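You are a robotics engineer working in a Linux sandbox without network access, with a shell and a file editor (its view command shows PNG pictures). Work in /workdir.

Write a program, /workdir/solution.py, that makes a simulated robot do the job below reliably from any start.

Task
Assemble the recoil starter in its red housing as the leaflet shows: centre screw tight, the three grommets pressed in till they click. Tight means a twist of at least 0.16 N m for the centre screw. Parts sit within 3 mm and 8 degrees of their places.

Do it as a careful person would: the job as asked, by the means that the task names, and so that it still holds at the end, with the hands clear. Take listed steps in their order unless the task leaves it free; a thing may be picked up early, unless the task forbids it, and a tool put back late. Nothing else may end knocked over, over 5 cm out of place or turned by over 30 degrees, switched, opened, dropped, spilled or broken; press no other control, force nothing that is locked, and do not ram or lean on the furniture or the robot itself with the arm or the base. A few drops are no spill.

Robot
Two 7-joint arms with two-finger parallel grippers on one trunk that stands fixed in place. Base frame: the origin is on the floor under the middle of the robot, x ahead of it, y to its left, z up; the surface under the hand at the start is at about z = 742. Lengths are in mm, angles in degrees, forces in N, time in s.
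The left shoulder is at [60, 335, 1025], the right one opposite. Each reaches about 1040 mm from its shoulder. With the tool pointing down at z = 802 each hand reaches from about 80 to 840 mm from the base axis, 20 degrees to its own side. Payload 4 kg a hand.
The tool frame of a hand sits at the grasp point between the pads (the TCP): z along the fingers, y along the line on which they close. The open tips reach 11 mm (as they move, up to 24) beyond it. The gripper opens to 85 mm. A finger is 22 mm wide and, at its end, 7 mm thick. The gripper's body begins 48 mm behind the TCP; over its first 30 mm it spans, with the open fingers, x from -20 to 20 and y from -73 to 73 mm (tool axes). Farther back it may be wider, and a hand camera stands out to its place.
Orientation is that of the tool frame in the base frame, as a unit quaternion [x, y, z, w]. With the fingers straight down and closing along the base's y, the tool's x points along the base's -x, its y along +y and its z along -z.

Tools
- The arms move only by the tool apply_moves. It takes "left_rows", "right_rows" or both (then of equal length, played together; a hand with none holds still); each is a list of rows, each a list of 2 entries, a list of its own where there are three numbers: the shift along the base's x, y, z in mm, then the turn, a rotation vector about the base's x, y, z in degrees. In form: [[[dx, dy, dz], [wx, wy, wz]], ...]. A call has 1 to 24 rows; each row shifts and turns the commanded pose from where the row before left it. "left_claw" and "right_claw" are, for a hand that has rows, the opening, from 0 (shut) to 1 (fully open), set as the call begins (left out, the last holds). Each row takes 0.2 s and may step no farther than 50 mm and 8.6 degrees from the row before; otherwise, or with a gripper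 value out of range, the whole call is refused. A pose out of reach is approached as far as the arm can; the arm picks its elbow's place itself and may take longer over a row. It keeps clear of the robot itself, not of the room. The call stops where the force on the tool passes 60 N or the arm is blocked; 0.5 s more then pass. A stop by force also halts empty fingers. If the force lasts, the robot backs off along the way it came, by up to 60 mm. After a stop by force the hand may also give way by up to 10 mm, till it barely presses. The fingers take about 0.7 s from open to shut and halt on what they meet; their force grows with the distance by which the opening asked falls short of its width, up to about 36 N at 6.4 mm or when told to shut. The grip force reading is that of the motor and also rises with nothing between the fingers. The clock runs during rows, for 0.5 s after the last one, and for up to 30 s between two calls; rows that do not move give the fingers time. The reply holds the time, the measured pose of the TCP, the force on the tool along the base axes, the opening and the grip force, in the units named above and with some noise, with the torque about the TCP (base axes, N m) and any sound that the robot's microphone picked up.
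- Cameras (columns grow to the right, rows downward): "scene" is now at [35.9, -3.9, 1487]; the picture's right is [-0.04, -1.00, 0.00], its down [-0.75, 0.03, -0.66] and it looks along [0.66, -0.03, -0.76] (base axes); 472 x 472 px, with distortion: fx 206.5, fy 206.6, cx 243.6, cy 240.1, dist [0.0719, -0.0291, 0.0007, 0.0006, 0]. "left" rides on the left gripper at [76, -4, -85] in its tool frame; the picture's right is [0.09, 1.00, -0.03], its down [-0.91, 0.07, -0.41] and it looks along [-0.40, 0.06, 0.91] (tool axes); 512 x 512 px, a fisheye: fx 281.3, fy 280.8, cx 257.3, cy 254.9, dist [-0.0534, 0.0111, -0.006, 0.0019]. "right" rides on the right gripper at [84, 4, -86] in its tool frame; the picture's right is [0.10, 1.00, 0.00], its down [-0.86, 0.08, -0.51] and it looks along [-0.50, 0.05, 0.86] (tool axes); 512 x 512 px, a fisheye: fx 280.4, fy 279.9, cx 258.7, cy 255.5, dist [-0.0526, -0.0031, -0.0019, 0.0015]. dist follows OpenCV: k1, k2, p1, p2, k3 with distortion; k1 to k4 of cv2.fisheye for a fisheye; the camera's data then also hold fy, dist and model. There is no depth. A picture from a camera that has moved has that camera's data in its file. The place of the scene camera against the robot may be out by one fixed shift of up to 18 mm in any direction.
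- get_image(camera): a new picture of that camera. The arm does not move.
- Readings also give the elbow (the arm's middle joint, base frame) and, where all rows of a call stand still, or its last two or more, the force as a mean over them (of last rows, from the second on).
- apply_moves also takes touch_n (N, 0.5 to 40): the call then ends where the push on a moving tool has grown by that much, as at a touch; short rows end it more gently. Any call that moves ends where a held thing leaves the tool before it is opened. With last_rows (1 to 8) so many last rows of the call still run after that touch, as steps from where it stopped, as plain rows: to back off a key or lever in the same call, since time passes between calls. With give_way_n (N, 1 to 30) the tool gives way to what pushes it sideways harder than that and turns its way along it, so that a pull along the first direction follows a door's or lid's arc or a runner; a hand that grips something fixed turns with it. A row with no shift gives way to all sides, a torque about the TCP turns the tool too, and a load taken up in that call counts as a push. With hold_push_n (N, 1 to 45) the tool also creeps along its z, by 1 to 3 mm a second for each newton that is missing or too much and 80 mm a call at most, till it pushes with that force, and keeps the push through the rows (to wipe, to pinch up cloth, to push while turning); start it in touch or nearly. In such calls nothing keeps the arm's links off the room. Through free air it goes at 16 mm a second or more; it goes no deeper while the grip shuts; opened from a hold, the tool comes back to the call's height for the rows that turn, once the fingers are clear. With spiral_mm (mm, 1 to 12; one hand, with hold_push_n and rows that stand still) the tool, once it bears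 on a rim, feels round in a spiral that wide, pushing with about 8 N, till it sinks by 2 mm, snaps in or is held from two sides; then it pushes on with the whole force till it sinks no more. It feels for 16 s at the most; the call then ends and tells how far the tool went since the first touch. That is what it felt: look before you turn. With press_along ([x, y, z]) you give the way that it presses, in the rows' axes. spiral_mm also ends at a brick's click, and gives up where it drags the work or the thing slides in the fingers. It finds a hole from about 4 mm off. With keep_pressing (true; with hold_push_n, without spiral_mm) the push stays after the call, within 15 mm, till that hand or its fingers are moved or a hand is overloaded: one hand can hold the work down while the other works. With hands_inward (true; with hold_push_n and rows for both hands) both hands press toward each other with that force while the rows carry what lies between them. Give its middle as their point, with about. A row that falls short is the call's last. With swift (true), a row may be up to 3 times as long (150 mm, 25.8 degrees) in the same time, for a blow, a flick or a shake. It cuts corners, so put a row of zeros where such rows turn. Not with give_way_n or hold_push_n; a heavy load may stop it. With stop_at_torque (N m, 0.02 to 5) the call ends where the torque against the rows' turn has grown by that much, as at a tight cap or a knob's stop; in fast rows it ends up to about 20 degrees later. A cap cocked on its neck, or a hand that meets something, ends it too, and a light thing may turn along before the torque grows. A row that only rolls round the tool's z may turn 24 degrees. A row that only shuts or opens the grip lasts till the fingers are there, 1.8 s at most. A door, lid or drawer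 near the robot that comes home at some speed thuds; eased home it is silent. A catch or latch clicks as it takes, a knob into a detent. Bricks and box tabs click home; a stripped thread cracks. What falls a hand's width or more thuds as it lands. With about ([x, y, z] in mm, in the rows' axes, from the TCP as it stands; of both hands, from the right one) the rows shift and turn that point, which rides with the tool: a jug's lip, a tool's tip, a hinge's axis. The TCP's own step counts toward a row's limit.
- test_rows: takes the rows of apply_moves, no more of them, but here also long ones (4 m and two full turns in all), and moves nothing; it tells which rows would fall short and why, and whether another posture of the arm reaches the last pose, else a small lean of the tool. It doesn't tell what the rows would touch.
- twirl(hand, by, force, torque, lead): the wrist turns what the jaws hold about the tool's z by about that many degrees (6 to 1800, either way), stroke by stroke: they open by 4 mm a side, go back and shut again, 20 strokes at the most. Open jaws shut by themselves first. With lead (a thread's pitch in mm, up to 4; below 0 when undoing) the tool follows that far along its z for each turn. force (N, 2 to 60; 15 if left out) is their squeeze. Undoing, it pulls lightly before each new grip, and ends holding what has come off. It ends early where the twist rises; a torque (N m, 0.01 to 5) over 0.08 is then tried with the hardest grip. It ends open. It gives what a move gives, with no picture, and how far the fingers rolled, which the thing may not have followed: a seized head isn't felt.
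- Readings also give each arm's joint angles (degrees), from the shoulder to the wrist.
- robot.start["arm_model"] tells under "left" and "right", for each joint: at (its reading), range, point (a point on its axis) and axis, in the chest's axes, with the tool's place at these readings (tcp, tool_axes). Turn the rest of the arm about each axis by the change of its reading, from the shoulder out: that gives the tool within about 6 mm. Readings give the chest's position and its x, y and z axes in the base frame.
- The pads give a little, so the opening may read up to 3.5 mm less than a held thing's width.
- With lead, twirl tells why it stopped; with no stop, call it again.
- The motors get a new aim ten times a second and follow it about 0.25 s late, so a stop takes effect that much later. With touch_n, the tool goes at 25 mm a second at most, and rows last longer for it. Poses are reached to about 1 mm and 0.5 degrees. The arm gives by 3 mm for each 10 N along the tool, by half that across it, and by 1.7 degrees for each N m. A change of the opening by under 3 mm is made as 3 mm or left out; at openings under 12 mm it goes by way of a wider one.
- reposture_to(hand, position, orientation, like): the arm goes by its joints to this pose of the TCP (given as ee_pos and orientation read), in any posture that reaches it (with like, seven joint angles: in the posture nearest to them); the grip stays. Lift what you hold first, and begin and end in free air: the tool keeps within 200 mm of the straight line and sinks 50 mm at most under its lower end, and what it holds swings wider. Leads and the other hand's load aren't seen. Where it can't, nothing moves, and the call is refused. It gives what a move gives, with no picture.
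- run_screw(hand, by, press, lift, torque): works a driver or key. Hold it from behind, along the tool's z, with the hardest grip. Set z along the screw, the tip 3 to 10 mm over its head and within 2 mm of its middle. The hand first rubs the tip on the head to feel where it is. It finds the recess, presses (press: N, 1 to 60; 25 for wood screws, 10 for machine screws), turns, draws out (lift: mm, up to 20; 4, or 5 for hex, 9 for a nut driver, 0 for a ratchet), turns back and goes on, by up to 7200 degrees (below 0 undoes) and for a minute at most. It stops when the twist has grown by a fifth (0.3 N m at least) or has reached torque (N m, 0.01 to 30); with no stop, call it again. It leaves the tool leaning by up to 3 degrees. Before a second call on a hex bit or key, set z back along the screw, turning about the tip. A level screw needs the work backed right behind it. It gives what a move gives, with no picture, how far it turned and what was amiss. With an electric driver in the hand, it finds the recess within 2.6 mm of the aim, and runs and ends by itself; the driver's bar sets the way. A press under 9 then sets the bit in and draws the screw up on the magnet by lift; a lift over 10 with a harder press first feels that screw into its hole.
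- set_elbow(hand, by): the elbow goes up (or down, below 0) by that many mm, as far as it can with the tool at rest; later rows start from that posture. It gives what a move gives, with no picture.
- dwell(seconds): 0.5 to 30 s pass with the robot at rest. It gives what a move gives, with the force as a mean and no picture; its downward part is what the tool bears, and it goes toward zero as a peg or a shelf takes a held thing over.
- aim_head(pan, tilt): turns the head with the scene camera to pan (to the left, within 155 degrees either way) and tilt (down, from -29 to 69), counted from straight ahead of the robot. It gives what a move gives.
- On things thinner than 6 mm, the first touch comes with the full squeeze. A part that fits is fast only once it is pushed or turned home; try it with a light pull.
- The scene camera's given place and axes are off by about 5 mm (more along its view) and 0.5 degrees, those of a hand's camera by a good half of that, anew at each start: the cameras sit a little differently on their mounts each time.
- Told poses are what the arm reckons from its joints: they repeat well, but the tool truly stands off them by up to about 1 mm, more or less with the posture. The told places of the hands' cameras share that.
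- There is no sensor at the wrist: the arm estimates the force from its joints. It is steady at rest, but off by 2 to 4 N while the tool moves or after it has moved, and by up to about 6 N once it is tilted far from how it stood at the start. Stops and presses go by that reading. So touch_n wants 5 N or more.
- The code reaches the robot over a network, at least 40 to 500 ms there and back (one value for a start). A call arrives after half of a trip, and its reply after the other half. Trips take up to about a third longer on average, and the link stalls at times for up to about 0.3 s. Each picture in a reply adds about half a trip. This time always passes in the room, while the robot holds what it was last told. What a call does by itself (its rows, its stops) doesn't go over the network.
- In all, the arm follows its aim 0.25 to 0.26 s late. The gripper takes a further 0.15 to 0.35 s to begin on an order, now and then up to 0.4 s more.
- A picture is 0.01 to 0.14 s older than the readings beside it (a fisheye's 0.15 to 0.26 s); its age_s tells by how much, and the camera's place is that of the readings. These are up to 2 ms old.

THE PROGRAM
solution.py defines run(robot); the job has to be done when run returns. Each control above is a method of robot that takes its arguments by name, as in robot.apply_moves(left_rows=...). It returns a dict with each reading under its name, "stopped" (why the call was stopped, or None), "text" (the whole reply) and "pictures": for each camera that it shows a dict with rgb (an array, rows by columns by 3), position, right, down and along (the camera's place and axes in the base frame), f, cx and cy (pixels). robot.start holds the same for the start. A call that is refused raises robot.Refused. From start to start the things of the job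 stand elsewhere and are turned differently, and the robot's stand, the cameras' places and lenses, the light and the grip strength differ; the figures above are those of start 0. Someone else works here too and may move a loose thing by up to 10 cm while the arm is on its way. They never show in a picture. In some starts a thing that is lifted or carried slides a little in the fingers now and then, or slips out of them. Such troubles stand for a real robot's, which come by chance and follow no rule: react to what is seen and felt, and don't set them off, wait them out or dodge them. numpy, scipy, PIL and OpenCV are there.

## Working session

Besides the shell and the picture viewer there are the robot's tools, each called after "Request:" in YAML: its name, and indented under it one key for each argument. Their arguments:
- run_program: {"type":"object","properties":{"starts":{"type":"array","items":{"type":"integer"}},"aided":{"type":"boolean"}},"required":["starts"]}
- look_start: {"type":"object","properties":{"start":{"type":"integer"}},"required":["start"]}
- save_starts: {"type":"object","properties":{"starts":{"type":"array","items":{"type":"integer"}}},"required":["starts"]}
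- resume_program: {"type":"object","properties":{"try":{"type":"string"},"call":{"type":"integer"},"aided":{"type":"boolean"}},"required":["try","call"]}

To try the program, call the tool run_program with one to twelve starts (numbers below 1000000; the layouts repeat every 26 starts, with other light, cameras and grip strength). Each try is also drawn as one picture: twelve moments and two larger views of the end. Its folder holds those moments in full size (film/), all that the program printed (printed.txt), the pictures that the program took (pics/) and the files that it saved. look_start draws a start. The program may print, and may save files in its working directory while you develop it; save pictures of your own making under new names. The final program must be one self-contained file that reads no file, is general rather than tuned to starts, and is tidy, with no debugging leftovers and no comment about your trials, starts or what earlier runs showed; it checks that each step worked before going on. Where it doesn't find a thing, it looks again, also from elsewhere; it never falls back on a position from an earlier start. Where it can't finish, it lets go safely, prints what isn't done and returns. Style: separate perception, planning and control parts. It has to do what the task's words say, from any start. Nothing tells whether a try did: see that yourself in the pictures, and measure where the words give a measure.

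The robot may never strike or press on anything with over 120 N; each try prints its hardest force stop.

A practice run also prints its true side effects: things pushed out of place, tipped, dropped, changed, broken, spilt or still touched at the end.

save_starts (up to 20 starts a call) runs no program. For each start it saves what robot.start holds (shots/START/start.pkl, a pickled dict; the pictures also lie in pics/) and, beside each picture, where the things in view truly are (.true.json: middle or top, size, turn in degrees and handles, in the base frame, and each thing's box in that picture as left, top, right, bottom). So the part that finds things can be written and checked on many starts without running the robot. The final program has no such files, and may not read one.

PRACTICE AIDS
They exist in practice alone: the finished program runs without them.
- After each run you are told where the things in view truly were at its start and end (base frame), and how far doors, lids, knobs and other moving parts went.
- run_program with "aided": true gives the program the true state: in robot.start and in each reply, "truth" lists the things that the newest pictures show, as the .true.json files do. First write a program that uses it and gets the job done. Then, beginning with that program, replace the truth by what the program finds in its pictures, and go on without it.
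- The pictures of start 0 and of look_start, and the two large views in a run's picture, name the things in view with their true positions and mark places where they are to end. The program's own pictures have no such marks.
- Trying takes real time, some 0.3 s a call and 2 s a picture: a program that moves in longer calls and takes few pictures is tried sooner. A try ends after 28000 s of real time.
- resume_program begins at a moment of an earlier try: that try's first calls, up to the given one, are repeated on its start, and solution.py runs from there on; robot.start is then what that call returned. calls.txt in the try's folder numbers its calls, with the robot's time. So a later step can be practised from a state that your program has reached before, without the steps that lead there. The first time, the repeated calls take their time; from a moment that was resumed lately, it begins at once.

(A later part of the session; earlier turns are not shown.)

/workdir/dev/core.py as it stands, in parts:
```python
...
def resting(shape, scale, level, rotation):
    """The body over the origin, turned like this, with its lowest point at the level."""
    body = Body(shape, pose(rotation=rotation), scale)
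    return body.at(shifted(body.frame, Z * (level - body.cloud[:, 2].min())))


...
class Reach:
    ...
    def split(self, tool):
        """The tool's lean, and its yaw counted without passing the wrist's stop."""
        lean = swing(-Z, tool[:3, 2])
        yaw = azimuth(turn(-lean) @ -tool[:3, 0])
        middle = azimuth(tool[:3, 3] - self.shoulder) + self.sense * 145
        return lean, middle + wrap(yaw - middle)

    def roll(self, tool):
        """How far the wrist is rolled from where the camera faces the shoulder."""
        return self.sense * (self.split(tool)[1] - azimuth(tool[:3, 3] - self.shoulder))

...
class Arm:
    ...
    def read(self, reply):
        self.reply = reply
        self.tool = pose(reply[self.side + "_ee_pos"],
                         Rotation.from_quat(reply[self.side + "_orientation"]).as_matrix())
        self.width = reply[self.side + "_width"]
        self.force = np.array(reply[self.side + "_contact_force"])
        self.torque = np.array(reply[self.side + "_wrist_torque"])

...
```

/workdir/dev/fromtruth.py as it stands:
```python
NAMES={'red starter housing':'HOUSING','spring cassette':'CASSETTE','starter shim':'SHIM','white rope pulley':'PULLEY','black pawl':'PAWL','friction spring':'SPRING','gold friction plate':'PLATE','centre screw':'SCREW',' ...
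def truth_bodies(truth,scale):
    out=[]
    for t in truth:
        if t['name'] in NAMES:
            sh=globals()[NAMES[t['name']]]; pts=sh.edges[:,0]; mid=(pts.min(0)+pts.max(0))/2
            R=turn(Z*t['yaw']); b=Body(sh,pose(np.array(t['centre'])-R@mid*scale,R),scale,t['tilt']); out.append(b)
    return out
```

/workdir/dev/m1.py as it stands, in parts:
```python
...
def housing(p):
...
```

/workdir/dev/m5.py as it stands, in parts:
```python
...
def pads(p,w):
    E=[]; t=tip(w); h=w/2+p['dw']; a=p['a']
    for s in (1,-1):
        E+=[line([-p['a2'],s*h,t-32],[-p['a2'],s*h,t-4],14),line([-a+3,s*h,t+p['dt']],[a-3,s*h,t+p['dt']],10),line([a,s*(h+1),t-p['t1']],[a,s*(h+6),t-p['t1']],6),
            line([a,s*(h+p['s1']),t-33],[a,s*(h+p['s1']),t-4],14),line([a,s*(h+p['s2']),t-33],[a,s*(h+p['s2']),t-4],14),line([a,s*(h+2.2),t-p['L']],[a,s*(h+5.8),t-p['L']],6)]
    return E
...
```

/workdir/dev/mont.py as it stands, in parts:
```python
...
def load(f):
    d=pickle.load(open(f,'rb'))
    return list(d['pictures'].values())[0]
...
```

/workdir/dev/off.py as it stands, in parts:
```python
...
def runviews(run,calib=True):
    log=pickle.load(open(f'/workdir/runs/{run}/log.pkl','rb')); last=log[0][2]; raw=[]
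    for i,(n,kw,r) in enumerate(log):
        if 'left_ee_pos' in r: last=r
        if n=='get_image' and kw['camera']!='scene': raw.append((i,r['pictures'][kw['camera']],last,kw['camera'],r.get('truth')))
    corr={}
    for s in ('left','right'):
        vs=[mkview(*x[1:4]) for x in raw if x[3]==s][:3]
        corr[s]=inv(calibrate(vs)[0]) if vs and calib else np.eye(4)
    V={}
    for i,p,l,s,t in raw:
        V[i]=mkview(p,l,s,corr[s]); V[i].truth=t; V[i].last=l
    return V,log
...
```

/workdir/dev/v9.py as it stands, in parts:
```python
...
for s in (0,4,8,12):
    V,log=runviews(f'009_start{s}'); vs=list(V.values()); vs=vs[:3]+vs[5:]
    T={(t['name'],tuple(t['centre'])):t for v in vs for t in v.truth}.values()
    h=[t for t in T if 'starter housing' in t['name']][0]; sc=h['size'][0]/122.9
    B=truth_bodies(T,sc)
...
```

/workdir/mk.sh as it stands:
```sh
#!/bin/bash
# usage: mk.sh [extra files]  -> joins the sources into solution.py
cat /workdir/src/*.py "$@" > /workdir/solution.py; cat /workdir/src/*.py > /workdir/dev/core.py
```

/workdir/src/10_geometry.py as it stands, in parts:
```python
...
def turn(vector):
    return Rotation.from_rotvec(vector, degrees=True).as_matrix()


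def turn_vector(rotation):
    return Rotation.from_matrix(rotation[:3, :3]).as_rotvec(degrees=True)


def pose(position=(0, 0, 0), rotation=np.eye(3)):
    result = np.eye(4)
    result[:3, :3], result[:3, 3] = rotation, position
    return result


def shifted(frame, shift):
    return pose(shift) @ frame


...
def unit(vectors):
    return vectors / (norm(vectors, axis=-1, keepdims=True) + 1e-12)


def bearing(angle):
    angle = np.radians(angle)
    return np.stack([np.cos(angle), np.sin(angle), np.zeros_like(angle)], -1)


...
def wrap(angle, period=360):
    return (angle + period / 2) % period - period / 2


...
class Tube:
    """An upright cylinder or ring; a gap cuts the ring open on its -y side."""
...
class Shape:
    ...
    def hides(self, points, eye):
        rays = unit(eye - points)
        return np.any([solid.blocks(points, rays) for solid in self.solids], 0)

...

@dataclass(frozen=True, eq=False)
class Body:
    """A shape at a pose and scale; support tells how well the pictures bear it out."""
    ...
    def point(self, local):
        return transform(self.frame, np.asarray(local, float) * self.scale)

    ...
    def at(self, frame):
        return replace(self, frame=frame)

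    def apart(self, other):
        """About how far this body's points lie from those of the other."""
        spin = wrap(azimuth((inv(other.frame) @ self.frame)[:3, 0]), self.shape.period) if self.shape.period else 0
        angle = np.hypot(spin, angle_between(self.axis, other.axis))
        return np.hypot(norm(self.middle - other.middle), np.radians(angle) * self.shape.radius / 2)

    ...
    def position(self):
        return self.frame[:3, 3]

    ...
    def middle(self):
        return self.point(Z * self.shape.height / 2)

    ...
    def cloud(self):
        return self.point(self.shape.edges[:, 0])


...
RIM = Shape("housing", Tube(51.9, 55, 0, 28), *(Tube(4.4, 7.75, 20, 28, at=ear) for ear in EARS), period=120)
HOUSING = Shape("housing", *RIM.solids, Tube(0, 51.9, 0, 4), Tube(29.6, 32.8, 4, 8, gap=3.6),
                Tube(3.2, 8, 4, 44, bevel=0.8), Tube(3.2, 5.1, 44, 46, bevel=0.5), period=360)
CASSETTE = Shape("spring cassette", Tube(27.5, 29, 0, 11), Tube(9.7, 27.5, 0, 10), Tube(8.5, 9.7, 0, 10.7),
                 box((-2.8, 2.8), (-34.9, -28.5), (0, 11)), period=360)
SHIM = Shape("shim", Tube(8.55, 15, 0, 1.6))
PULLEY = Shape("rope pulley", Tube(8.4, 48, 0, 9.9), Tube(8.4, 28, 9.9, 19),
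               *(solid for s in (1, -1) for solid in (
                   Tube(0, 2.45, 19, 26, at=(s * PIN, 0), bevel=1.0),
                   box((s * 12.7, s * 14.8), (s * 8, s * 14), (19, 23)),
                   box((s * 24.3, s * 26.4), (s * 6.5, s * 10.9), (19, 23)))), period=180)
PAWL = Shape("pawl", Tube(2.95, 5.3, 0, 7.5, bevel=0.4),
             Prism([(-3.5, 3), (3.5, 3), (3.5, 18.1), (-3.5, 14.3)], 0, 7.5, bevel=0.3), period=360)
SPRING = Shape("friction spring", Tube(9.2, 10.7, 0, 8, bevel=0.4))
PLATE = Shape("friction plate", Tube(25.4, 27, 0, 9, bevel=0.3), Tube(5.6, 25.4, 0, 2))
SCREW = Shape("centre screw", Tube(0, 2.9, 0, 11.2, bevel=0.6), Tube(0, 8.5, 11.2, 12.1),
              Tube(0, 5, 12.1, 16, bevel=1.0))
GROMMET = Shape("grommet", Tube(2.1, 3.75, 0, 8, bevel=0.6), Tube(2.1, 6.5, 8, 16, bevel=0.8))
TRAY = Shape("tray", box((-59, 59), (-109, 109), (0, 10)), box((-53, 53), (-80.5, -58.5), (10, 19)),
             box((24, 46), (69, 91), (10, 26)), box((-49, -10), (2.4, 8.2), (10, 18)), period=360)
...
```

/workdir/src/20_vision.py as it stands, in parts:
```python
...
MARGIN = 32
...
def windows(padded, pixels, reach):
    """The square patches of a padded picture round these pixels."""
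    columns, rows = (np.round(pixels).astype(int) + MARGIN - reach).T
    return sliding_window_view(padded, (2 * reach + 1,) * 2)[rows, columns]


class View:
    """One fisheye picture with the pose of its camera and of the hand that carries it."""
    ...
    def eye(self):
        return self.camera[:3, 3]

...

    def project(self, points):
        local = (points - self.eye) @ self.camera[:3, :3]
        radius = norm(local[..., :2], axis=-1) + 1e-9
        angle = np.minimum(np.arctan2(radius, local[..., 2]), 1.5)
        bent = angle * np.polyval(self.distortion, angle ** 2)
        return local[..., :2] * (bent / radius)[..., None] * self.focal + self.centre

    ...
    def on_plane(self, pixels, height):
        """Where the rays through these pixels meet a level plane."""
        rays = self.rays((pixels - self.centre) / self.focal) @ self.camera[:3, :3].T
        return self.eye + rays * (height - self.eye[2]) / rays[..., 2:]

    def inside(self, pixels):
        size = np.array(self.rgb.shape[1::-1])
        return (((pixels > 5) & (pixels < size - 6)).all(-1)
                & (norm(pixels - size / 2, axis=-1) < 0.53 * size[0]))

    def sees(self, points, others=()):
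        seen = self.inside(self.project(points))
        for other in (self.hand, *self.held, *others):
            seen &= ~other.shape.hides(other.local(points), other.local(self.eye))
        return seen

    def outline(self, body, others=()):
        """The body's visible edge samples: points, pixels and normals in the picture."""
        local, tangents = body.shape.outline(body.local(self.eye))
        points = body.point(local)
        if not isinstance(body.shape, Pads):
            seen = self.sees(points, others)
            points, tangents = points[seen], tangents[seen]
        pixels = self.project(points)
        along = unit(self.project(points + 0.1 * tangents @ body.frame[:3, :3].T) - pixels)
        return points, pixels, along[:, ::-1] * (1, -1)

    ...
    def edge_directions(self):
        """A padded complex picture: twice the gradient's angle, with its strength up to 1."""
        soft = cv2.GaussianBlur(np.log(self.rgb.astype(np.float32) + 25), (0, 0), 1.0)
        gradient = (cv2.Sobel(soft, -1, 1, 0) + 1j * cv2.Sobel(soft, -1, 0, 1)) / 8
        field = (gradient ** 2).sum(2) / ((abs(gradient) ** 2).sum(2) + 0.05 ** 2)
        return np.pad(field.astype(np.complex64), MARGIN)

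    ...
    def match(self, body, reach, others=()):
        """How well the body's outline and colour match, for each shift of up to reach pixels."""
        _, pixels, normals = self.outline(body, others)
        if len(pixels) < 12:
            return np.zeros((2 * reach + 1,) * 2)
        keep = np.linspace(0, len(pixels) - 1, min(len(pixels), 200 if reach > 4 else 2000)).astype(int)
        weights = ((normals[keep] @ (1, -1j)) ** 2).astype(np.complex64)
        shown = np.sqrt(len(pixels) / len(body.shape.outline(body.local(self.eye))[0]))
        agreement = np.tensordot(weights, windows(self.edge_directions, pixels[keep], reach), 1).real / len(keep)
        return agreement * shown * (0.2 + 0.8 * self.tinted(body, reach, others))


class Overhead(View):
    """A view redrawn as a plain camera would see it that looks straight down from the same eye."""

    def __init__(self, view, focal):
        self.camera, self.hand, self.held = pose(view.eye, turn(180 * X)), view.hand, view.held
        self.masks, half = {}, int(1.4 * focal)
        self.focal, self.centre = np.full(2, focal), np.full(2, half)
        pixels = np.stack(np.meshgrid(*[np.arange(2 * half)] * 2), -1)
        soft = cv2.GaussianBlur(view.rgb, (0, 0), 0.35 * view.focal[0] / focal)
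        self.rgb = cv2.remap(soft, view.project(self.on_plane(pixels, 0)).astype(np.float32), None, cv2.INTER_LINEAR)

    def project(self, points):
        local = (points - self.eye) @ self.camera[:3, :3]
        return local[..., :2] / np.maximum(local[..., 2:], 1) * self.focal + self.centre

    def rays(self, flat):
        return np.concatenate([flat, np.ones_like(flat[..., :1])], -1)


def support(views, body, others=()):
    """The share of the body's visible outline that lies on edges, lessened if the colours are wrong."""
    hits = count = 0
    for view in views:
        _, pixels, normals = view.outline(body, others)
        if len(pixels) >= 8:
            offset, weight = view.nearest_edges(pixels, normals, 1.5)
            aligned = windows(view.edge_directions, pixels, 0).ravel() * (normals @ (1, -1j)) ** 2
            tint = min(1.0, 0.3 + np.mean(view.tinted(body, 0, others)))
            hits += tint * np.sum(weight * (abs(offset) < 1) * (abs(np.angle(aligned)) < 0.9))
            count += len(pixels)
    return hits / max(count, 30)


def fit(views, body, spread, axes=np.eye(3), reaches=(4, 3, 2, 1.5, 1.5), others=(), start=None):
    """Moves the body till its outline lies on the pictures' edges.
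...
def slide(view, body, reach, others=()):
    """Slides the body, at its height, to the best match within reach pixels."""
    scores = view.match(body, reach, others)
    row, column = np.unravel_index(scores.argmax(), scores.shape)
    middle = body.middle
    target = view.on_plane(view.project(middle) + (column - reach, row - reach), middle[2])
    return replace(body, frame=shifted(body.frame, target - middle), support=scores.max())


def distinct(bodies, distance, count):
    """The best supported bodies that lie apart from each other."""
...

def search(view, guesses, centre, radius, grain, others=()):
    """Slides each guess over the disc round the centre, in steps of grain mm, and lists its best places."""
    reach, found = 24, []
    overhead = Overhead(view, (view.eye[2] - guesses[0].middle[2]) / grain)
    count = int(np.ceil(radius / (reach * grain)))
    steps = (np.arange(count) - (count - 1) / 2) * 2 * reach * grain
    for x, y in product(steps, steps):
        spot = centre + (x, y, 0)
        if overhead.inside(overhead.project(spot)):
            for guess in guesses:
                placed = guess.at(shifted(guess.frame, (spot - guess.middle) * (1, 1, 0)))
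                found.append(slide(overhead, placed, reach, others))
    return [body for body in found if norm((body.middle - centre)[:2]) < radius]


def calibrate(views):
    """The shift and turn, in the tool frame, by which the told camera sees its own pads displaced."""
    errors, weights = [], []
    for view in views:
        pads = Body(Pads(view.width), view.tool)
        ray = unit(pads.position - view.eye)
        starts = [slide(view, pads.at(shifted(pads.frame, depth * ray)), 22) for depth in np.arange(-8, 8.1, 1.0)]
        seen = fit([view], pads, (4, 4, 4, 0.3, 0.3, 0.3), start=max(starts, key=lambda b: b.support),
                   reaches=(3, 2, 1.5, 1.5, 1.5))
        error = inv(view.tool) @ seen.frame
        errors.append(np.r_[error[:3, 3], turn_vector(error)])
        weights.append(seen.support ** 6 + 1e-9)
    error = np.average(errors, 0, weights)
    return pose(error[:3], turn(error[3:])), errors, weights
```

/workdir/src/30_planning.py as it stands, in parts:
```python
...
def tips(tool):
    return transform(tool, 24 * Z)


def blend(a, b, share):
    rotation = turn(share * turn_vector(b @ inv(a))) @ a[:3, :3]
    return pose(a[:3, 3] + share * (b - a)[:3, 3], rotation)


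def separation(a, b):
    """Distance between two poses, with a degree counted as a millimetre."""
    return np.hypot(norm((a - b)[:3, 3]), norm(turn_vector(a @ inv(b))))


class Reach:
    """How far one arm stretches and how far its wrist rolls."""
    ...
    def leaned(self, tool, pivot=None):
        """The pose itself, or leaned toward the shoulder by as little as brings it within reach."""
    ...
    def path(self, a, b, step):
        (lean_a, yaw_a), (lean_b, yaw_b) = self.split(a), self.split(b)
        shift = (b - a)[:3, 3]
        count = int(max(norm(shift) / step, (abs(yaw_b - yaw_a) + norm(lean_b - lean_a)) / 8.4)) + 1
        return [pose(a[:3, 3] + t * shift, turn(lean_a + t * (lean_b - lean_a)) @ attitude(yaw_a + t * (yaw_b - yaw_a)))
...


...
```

View /tmp/a.png

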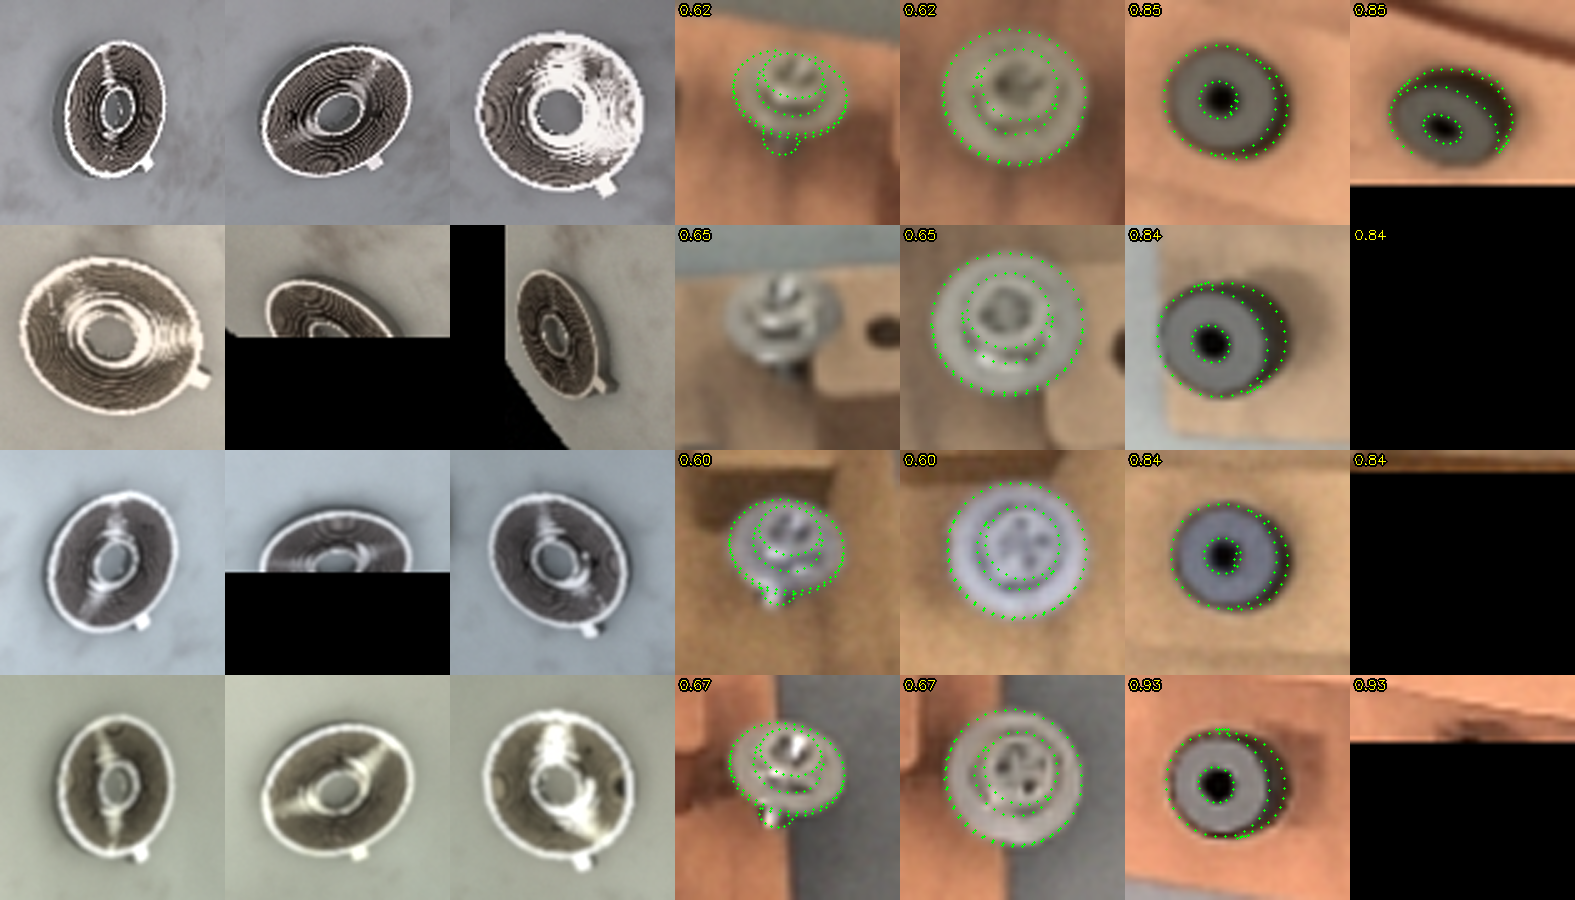

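```bash
cd /workdir && python - <<'E'
p='src/20_vision.py'; s=open(p).read()
s=s.replace('''    def outline(self, body, others=()):
        """The body's visible edge samples: points, pixels and normals in the picture."""
        local, tangents = body.shape.outline(body.local(self.eye))
        points = body.point(local)
''','''    def outline(self, body, others=()):
        """The body's visible edge samples: points, pixels and normals in the picture."""
        local, tangents = body.outline(self.eye)
        points = body.point(local)
''')
s=s.replace("len(body.shape.outline(body.local(self.eye))[0])","len(body.outline(self.eye)[0])")
a=s.index('class Overhead'); b=s.index('    def project(self, points):',a)
s=s[:a]+'''class Overhead(View):
    """A view redrawn as a plain camera would see it that looks straight down from the same eye.

    The edges of the things that are already known are blanked out.
    """

    def __init__(self, view, focal, known):
        self.camera, self.masks, half = pose(view.eye, turn(180 * X)), {}, int(1.4 * focal)
        self.focal, self.centre = np.full(2, focal), np.full(2, half)
        pixels = np.stack(np.meshgrid(*[np.arange(2 * half)] * 2), -1)
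        soft = cv2.GaussianBlur(view.rgb, (0, 0), 0.35 * view.focal[0] / focal)
        self.rgb = cv2.remap(soft, view.project(self.on_plane(pixels, 0)).astype(np.float32), None, cv2.INTER_LINEAR)
        blank = np.zeros(self.edge_directions.shape, np.uint8)
        for body in (*known, *view.held):
            cv2.fillConvexPoly(blank, cv2.convexHull(np.round(self.project(body.cloud)).astype(np.int32) + MARGIN), 1)
        self.edge_directions[cv2.dilate(blank, None, iterations=2) > 0] = 0

    def sees(self, points, others=()):
        return self.inside(self.project(points))

'''+s[b:]
a=s.index('def search('); b=s.index('def calibrate(')
s=s[:a]+'''def search(view, guesses, centre, radius, grain, known=()):
    """Slides each guess over the disc round the centre, in steps of grain mm, and lists its best places."""
    reach, found = 26, []
    overhead = Overhead(view, (view.eye[2] - centre[2]) / grain, known)
    count = int(np.ceil(radius / ((reach - 2) * grain)))
    steps = (np.arange(count) - (count - 1) / 2) * 2 * (reach - 2) * grain
    for x, y in product(steps, steps):
        spot = centre + (x, y, 0)
        if np.hypot(x, y) < radius + reach * grain and overhead.sees(spot):
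            for guess in guesses:
                found.append(slide(overhead, guess.moved((spot - guess.middle) * (1, 1, 0)), reach))
    return [body for body in found if norm((body.middle - centre)[:2]) < radius]


def triangulate(views, body, reach, spread, others=()):
    """Moves the body to where the lines of sight through its best match in each view meet."""
    stiffness, pull = np.diag(0.2 / np.square(spread[:3])), np.zeros(3)
    for view in views:
        pixels = int(np.clip(reach * view.focal[0] / norm(body.middle - view.eye), 3, MARGIN - 2))
        seen = slide(view, body, pixels, others)
        ray = unit(seen.middle - view.eye)
        across = (np.eye(3) - np.outer(ray, ray)) * min(1, max(seen.support, 0) / 0.4) ** 4
        stiffness, pull = stiffness + across, pull + across @ (seen.middle - body.middle)
    return body.moved(np.linalg.solve(stiffness, pull))


'''+s[b:]
s=s.replace("return pose(error[:3], turn(error[3:])), errors, weights","return pose(error[:3], turn(error[3:]))").replace("pads.at(shifted(pads.frame, depth * ray))","pads.moved(depth * ray)").replace("np.arange(-8, 8.1, 1.0)","np.arange(-10, 10.1, 1.0)")
s=s.replace("return replace(body, frame=shifted(body.frame, target - middle), support=scores.max())","return replace(body.moved(target - middle), support=scores.max()) if scores.any() else replace(body, support=0.0)")
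open(p,'w').write(s)
p='src/10_geometry.py'; s=open(p).read()
s=s.replace('''    def apart(self, other):''','''    def moved(self, shift):
        return self.at(shifted(self.frame, shift))

    def spun(self, angle):
        return self.at(self.frame @ pose(rotation=turn(Z * angle)))

    def carried(self, motion):
        return self.at(motion @ self.frame)

    def outline(self, eye):
        return seen_outline(self.shape, tuple(np.round(self.local(eye))))

    def apart(self, other):''')
s=s.replace('''@dataclass(frozen=True, eq=False)
class Body:''','''@lru_cache(maxsize=256)
def seen_outline(shape, eye):
    return shape.outline(np.array(eye))


@dataclass(frozen=True, eq=False)
class Body:''')
s=s.replace("Tube(0, 5, 12.1, 16, bevel=1.0))","Tube(0, 5, 12.1, 15.8), Tube(2.9, 5, 15.8, 16, bevel=1.0))")
s=s.replace("Tube(0, 5, 12.1, 15.8), Tube(2.9, 5, 15.8, 16, bevel=1.0))","Tube(2.9, 5, 12.1, 16, bevel=1.0))")
open(p,'w').write(s)
p='dev/off.py'; s=open(p).read()
s=s.replace("inv(calibrate(vs)[0])","inv(calibrate(vs))"); open(p,'w').write(s)
E
cat > src/25_scene.py <<'E'
# =============================================================================
# Perception: finding and following the things on the bench
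# =============================================================================

BENCH_HEIGHT = 742.0
GRAIN = {RIM: 2.5, TRAY: 4.0, PULLEY: 1.6, CASSETTE: 1.2, PLATE: 1.2}
FINE_GRAIN = 0.8
LEAST_SUPPORT = {RIM: 0.5, HOUSING: 0.45, TRAY: 0.55, CASSETTE: 0.45, PULLEY: 0.4, PLATE: 0.55,
                 GROMMET: 0.55, PAWL: 0.5, SHIM: 0.55, SPRING: 0.52, SCREW: 0.48}


def resting(shape, scale, level, rotation=np.eye(3)):
    """The body over the origin, turned like this, with its lowest point at the level."""
    body = Body(shape, pose(rotation=rotation), scale)
    return body.moved(Z * (level - body.cloud[:, 2].min()))


def is_seen(body):
    return body is not None and body.support >= LEAST_SUPPORT[body.shape]


def nearest_views(views, point, count):
    seeing = [view for view in views if view.sees(point[None])[0]]
    return sorted(seeing, key=lambda view: norm(view.eye - point))[:count]


def mark_bearing(views, body, radius, height, weights, others=()):
    """The bearing on a circle round the body's axis at which a tone stands out from its neighbours."""
    points = body.point(radius * bearing(np.arange(360.0)) + height * Z)
    contrast = np.zeros(360)
    for view in views:
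        seen = view.sees(points, others)
        tone = np.full(360, np.nan)
        tone[seen] = windows(view.tones @ weights, view.project(points[seen]), 0).ravel()
        tone = np.mean([np.roll(tone, k) for k in range(-3, 4)], 0)
        contrast += np.nan_to_num(tone - np.maximum(np.roll(tone, 12), np.roll(tone, -12)))
    return contrast


def orient(views, body, others=()):
    """Turns a nearly round body about its axis till its small features match the pictures."""
    if body.shape is CASSETTE:
        return body.spun(mark_bearing(views, body, 32.5, 11, Z, others).argmax() + 90)
    if body.shape is HOUSING:
        return body.spun(120 * mark_bearing(views, body, 58, 25, Y - X, [body])[::120].argmax())
    if body.shape in (RIM, PULLEY):
        options = [body.spun(angle) for angle in np.arange(0, body.shape.period, 3.75) - body.shape.period / 2]
        return max(options, key=lambda option: sum(view.match(option, 0, others).item() for view in views))
    return body


def refine(views, body, spread, reach=4.0, others=()):
    """The body's pose by the pictures, from a guess that is up to reach mm off."""
    body = triangulate(views, body, reach, spread, others)
    body = fit(views, body, spread, reaches=(4, 3, 2.5, 2), others=others)
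    return fit(views, orient(views, body, others), spread, reaches=(2.5, 2, 1.5, 1.5), others=others)


def locate(views, guesses, centre, radius, spread, known=(), others=(), count=4):
    """The likeliest pose of a thing within the radius, or None."""
    grain = GRAIN.get(guesses[0].shape, FINE_GRAIN)
    centre = np.array([centre[0], centre[1], guesses[0].middle[2]])
    rough = [body for view in views for body in search(view, guesses, centre, radius, grain, known)]
    found = [refine(nearest_views(views, body.middle, 4), body, spread, 4 * grain, others)
             for body in distinct(rough, 3 * grain, count)]
    return max(found, key=lambda body: body.support, default=None)


class Scene:
    """What is known of the bench: the housing, the tray, the loose parts and the fitted ones."""

    def __init__(self):
        self.housing = self.tray = None
        self.loose = []
        self.seated = []

    @property
    def floor(self):
        return self.housing.position[2] if self.housing else BENCH_HEIGHT

    @property
    def fitted(self):
        return [part.carried(self.housing.frame) for part in self.seated]

    def bodies(self, *without):
        return [body for body in (self.housing, self.tray, *self.fitted, *self.loose)
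                if body is not None and body not in without]

    def find_housing(self, views):
        scales = [self.housing.scale] if self.housing else (0.9, 0.96, 1.02, 1.08)
        guesses = [resting(RIM, scale, self.floor).spun(yaw) for scale in scales for yaw in (0, 40, 80)]
        spread = (10, 10, 2, 0, 0, 10) if self.housing else (10, 10, 10, 0, 0, 10, 5)
        rim = locate(views, guesses, np.mean([view.eye for view in views], 0), 350, spread, count=2)
        if rim is not None:
            near = nearest_views(views, rim.middle, 4)
            rims = [refine(near, replace(rim, scale=rim.scale * change), spread)
                    for change in ([1] if self.housing else (0.95, 0.975, 1, 1.025, 1.05))]
            rim = max(rims, key=lambda body: body.support)
        if is_seen(rim):
            self.housing = orient(views, replace(rim, shape=HOUSING))
        return is_seen(rim)

    def find_tray(self, views):
        guesses = [resting(TRAY, self.housing.scale, self.floor).spun(yaw) for yaw in range(0, 360, 5)]
        tray = locate(views, guesses, self.housing.position, 280, (10, 10, 2, 0, 0, 5), [self.housing])
        if is_seen(tray):
            self.tray = tray
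        return is_seen(tray)

    def laid_out(self, shape):
        """The poses in which a part can have been laid out, over the origin."""
        scale, top = self.housing.scale, self.floor + 10 * self.housing.scale
        if shape in (CASSETTE, PULLEY, PLATE):
            return [resting(shape, scale, self.floor)]
        if shape is PAWL:
            return [resting(shape, scale, top).spun(yaw) for yaw in range(0, 360, 15)]
        if shape is SHIM:
            rib = self.tray.frame[:3, 0]
            return [resting(shape, scale, top + 8 * scale),
                    *(resting(shape, scale, top, turn(rib * lean)) for lean in (-26, -17, 0, 17, 26))]
        return [resting(shape, scale, top + rise * scale) for rise in ((0, 4.8) if shape is SCREW else (0,))]

    def find_part(self, views, guesses, centre, radius):
        shape = guesses[0].shape
        part = locate(views, guesses, centre, radius, self.spread(shape), [self.housing, *self.loose], self.bodies())
        if is_seen(part):
            self.loose.append(part)
        return part

    @staticmethod
    def spread(shape):
        tilt = {SHIM: 8, SCREW: 1.5, GROMMET: 1.5}.get(shape, 0.3)
        return 3, 3, 2, tilt, tilt, 6


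E
./mk.sh; cd dev; cat > v8.py <<'E'
from off import *
def one(s):
    V,log=runviews(f'009_start{s}'); vs=list(V.values()); vs=vs[:3]+vs[5:]
    T={(t['name'],tuple(t['centre'])):t for v in vs for t in v.truth}.values()
    h=[t for t in T if 'starter housing' in t['name']][0]; sc=h['size'][0]/122.9
    B=truth_bodies(T,sc); H=[b for b in B if b.shape is HOUSING][0]
    def rep(b):
        d=[(norm(b.middle-x.middle),wrap(b.yaw-x.yaw,b.shape.period) if b.shape.period else b.tilt-x.support) for x in B if x.shape.name==b.shape.name]
        d=min(d) if d else (0,0)
        print(b.shape.name.split()[-1][:4],f'{b.support:.2f}({d[0]:.1f},{d[1]:.0f})',end=' ')
    t=time.time(); S=Scene(); print(s,end=' ')
    S.find_housing(vs[:6]); rep(S.housing); print('%.3f'%(S.housing.scale/sc),end=' ')
    S.find_tray(vs[3:6]); rep(S.tray)
    for sh in (PULLEY,CASSETTE,PLATE): rep(S.find_part(vs[:3],S.laid_out(sh),(600,200),330))
    for sh in (GROMMET,GROMMET,GROMMET,PAWL,PAWL,SHIM,SPRING,SCREW): rep(S.find_part(vs[6:],S.laid_out(sh),S.tray.position,130))
    print('%.0fs'%(time.time()-t))
for s in sys.argv[1:]: one(s)
E
cat > par.sh <<'E'
#!/bin/bash
# par.sh script args... : runs the script on half of the args in each of two processes
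export OMP_NUM_THREADS=1 OPENBLAS_NUM_THREADS=1
s=$1; shift; a=("$@"); n=$(( (${#a[@]}+1)/2 ))
python $s "${a[@]:0:$n}" > /tmp/o1 2>&1 & python $s "${a[@]:$n}" > /tmp/o2 2>&1; wait; cat /tmp/o1 /tmp/o2
E
chmod +x par.sh; ./par.sh v8.py 0 2 3 4 5 6 7 8 9 10 11 12
```

```text
0 hous 0.72(1.3,-0) 0.996 tray 0.75(0.0,0) pull 0.66(0.7,0) cass 0.73(0.6,-0) plat 0.77(2.1,0) grom 0.87(1.6,3) grom 0.81(1.1,0) grom 0.77(3.2,-6) pawl 0.68(1.6,1) pawl 0.68(1.5,1) shim 0.84(1.4,3) spri 0.81(1.5,0) scre 0.62(1.0,1) 22s
2 hous 0.72(0.8,0) 0.998 tray 0.78(0.0,0) pull 0.48(1.6,1) cass 0.60(1.6,-1) plat 0.65(0.2,0) grom 0.92(2.8,3) grom 0.91(0.3,1) grom 0.61(2.6,1) pawl 0.84(1.6,-0) pawl 0.80(1.9,0) shim 0.94(1.8,2) spri 0.84(1.5,0) scre 0.60(1.0,0) 21s
3 hous 0.68(0.7,-0) 0.995 tray 0.75(0.0,0) pull 0.59(1.1,1) cass 0.66(1.2,-1) plat 0.76(1.7,1) grom 0.83(2.6,0) grom 0.81(2.3,-5) grom 0.77(2.4,0) pawl 0.78(1.1,1) pawl 0.78(1.6,1) shim 0.87(1.1,2) spri 0.84(1.0,0) scre 0.64(0.7,1) 20s
4 hous 0.69(1.1,0) 1.004 tray 0.71(0.0,0) pull 0.70(1.0,0) cass 0.72(2.4,1) plat 0.90(275.5,0) grom 0.91(1.2,3) grom 0.79(1.6,2) grom 0.77(1.7,-2) pawl 0.81(1.2,1) pawl 0.64(2.2,1) shim 0.38(63.3,12) spri 0.88(1.3,0) scre 0.71(3.3,-4) 20s
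5 hous 0.75(1.1,0) 1.000 tray 0.77(0.0,0) pull 0.70(0.7,0) cass 0.80(0.8,0) plat 0.80(0.8,0) grom 0.91(0.8,2) grom 0.89(0.8,2) grom 0.77(1.7,-2) pawl 0.86(1.0,0) pawl 0.83(1.3,1) shim 0.92(0.6,1) spri 0.90(1.0,0) scre 0.60(1.7,0) 19s
6 hous 0.73(0.9,-0) 1.000 tray 0.74(0.0,0) pull 0.68(0.2,0) cass 0.77(0.6,0) plat 0.75(0.3,0) grom 0.95(1.2,2) grom 0.84(1.4,2) grom 0.45(104.6,1) pawl 0.79(1.8,0) pawl 0.75(1.8,1) shim 0.95(1.9,-1) spri 0.84(1.1,0) scre 0.65(2.0,1) 21s
7 hous 0.65(1.7,-0) 0.997 tray 0.78(0.0,0) pull 0.62(1.3,1) cass 0.75(1.7,-0) plat 0.78(2.8,0) grom 0.91(1.6,2) grom 0.83(1.8,-4) grom 0.83(0.8,2) pawl 0.86(1.3,0) pawl 0.78(2.1,0) shim 0.88(1.1,6) spri 0.84(1.9,0) scre 0.45(2.5,0) 22s
8 hous 0.72(1.5,0) 0.994 tray 0.75(0.0,0) pull 0.63(0.7,1) cass 0.66(0.5,0) plat 0.71(1.1,0) grom 0.86(2.5,2) grom 0.84(1.1,2) grom 0.83(0.9,0) pawl 0.80(2.0,-0) pawl 0.73(2.2,1) shim 0.95(0.3,3) spri 0.75(1.2,0) scre 0.59(0.5,1) 21s
9 hous 0.71(1.1,-0) 0.998 tray 0.73(0.0,0) pull 0.73(0.9,-0) cass 0.79(0.9,0) plat 0.76(0.9,0) grom 0.85(1.3,-2) grom 0.84(2.4,2) grom 0.83(1.9,1) pawl 0.77(2.0,0) pawl 0.74(1.1,0) shim 0.87(1.4,3) spri 0.63(1.9,0) scre 0.53(1.3,1) 18s
10 hous 0.70(1.6,-0) 0.993 tray 0.70(0.0,0) pull 0.67(2.0,-0) cass 0.74(1.0,0) plat 0.77(2.3,0) grom 0.90(0.3,2) grom 0.79(0.6,1) grom 0.77(0.6,2) pawl 0.74(1.3,-0) pawl 0.72(1.2,-1) shim 0.92(1.0,1) spri 0.81(1.0,0) scre 0.57(1.3,0) 21s
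11 hous 0.74(1.0,-0) 0.995 tray 0.75(0.0,0) pull 0.67(0.9,1) cass 0.56(1.1,-1) plat 0.66(0.9,0) grom 0.92(1.9,3) grom 0.87(1.9,2) grom 0.77(2.1,0) pawl 0.82(0.7,1) pawl 0.82(0.3,1) shim 0.93(0.6,-1) spri 0.73(2.0,0) scre 0.56(0.9,1) 22s
12 hous 0.73(0.5,0) 1.000 tray 0.77(0.0,0) pull 0.51(1.5,0) cass 0.58(2.1,-4) plat 0.69(1.7,0) grom 0.95(0.8,2) grom 0.93(1.6,2) grom 0.90(0.9,2) pawl 0.88(0.9,0) pawl 0.64(1.0,0) shim 0.96(0.8,1) spri 0.79(1.1,0) scre 0.63(0.9,0) 23s
```

```bash
cd /workdir && python - <<'E'
p='src/20_vision.py'; s=open(p).read()
s=s.replace('''        for other in (self.hand, *self.held, *others):
            seen &= ~other.shape.hides(other.local(points), other.local(self.eye))
''','''        rays = unit(self.eye - points)
        for other in (self.hand, *self.held, *others):
            size = np.hypot(other.shape.radius, other.shape.height) * other.scale
            if other is self.hand or (norm(np.cross(other.middle - points, rays), axis=1) < size).any():
                lifted = points + (0 if other is self.hand else 2) * rays
                seen &= ~other.shape.hides(other.local(lifted), other.local(self.eye))
''')
s=s.replace('''    hits = count = 0
''','''    hits = count = shown = 0
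''').replace('''            count += len(pixels)
    return hits / max(count, 30)
''','''            count += len(pixels)
            shown = max(shown, len(pixels) / len(body.outline(view.eye)[0]))
    return hits / max(count, 1) * min(1, shown / 0.35)
''')
open(p,'w').write(s)
E
cat > src/40_control.py <<'E'
# =============================================================================
# Control: the moves of one arm
# =============================================================================

FULL_OPENING = 85.0
TOUCH = 6.0


class Trouble(Exception):
    """Something did not go as planned."""


class Dropped(Trouble):
    """The held part has left the fingers."""


class Arm:
    """One arm with its hand and camera.

    aim is the commanded pose, tool the measured one, and load the held part in the tool frame.
    """

    def __init__(self, robot, side):
        self.robot, self.side = robot, side
        self.reach = Reach(robot.start, side)
        self.read(robot.start)
        self.aim = self.tool
        self.load = None
        self.mounts = []
        self.correction = np.eye(4)

    @property
    def held(self):
        return self.load.carried(self.tool)

    def read(self, reply):
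        self.reply = reply
        self.tool = pose(reply[self.side + "_ee_pos"],
                         Rotation.from_quat(reply[self.side + "_orientation"]).as_matrix())
        self.width = reply[self.side + "_width"]
        self.force = np.array(reply[self.side + "_contact_force"])
        self.torque = np.array(reply[self.side + "_wrist_torque"])

    def play(self, frames, opening=None, **options):
        """Runs through these commanded poses, one a row.  Tells whether the move was stopped."""
        if opening is not None:
            options[self.side + "_claw"] = float(np.clip(opening / FULL_OPENING, 0, 1))
        while frames:
            chunk = [self.aim, *frames[:24]]
            rows = [[(b - a)[:3, 3].tolist(), turn_vector(b @ inv(a)).tolist()] for a, b in zip(chunk, chunk[1:])]
            self.read(self.robot.apply_moves(**{self.side + "_rows": rows}, **options))
            self.aim, frames = chunk[-1], frames[24:]
            reason = self.reply["stopped"]
            if reason:
                self.aim = self.tool
                if "left the tool" not in reason:
                    return True
                if self.load:
                    raise Dropped(f"the {self.load.shape.name} slipped out of the fingers")
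                row = min(range(1, len(chunk)), key=lambda k: separation(chunk[k], self.tool))
                frames = self.reach.path(self.aim, chunk[row], 20) + chunk[row + 1:] + frames
        return False

    def move(self, *targets, step=40.0, rest=0, opening=None, **options):
        frames = [self.aim]
        for target in targets:
            frames += self.reach.path(frames[-1], target, step)
        return self.play(frames[1:] + frames[-1:] * rest, opening, **options)

    def wait(self, rows=3, opening=None):
        self.play([self.aim] * rows, opening)

    def travel(self, target, height, opening=None):
        """Goes to the target, with the fingertips at least this high on the way."""
        way = [self.reach.leaned(frame) for frame in (raised(self.aim, height), raised(target, height), target)]
        if self.move(*way, rest=2, opening=opening):
            raise Trouble(f"the {self.side} arm was stopped on its way")

    def settle(self, target, tolerance):
        """Comes down on the target again and again, allowing for the joints' friction, till it is met."""
        aim = target
        for slack in (1, 1, 1.2, 1.5, 2):
            self.move(shifted(aim, 6 * Z), step=15)
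            self.move(aim, step=2, rest=2)
            miss = tips(self.tool) - tips(target)
            if norm(miss[:2]) < slack * tolerance:
                break
            aim = shifted(aim, -0.85 * miss)
        return miss

    def lower(self, height, step=2.0):
        """Lowers the tool till it is at this height.  Tells whether it touched something before."""
        for _ in range(3):
            left = self.tool[2, 3] - height
            if abs(left) < 0.3:
                break
            if self.move(shifted(self.aim, -left * Z), step=step, rest=1, touch_n=TOUCH):
                return True
        return False

    def rise(self, distance, step=8.0, rest=0):
        self.move(self.reach.leaned(shifted(self.aim, distance * Z)), step=step, rest=rest)

    def release(self, opening):
        self.load = None
        self.wait(5, opening)

    def look(self):
        picture = self.robot.get_image(camera=self.side)["pictures"][self.side]
        axes = np.array([picture["right"], picture["down"], picture["along"]], float).T
        told = pose(picture["position"], Rotation.from_matrix(axes).as_matrix())
        self.mounts.append(inv(self.tool) @ told)
        mount = np.median(self.mounts, 0)
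        mount = pose(mount[:3, 3], Rotation.from_matrix(mount[:3, :3]).as_matrix())
        tool = told @ inv(mount)
        view = View(picture, tool @ self.correction @ mount, tool, self.width)
        view.held = [self.load.carried(tool)] if self.load else []
        return view

    def calibrate(self, views):
        """Corrects the camera's told place by where these views show the finger pads."""
        change = inv(pad_error(views))
        self.correction = change @ self.correction
        for view in views:
            view.camera = view.tool @ change @ inv(view.tool) @ view.camera


E
python - <<'E'
p='/workdir/src/20_vision.py'; s=open(p).read()
s=s.replace("def calibrate(views):","def pad_error(views):")
s=s.replace('''            seen = self.sees(points, others)
''','''            seen = self.sees(points, others)
''')
open(p,'w').write(s)
p='/workdir/dev/off.py'; s=open(p).read()
s=s.replace("inv(calibrate(vs))","inv(pad_error(vs))"); open(p,'w').write(s)
p='/workdir/src/30_planning.py'; s=open(p).read()
s=s.replace('''def blend(a, b, share):
    rotation = turn(share * turn_vector(b @ inv(a))) @ a[:3, :3]
    return pose(a[:3, 3] + share * (b - a)[:3, 3], rotation)
''','''def raised(tool, height):
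    """The pose, lifted if need be till the fingertips are at this height."""
    return shifted(tool, Z * max(0, height - tips(tool)[2]))
''')
open(p,'w').write(s)
E
python - <<'E'
import pickle
log=pickle.load(open('/workdir/runs/008_start53/log.pkl','rb'))
for i,(n,kw,r) in enumerate(log):
    if r.get('stopped'): print(i,r['stopped'])
print({k for n,kw,r in log for k in r})
E
```

```text
40 stopped in row 6 (left hand): the force on the tool changed by as much as was asked; the commanded pose now lies on the row's line, as far along as the tool got
133 stopped in row 8 (left hand): the force on the tool changed by as much as was asked; the commanded pose now lies on the row's line, as far along as the tool got
203 stopped in row 5 (left hand): the force on the tool changed by as much as was asked; the commanded pose now lies on the row's line, as far along as the tool got
221 stopped in row 3 (right hand): the held thing left the tool; the commanded pose is now the measured one
{'right_contact_force', 'stopped in row 8 (left hand)', 'left_elbow', 'pictures', 'left_grip_force', "right joints allow a turn about the tool's z of", "left joints allow a turn about the tool's z of", 'left_contact_force', 'left_mean force', 'right_wrist_torque', 'text', 'right_orientation', 'truth', 'right_ee_pos', 'left_orientation', 'head pan, tilt', 'right_width', 'stopped in row 6 (left hand)', 'chest position', 'left_width', 'stopped', 'taken', 'arm_model', 'right_joint angles', 'left_ee_pos', 'chest axes', 'stopped in row 3 (right hand)', 'right_mean force', 'time', 'left_wrist_torque', 'left_joint angles', 'right_elbow', 'stopped in row 5 (left hand)', 'right_grip_force'}
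```

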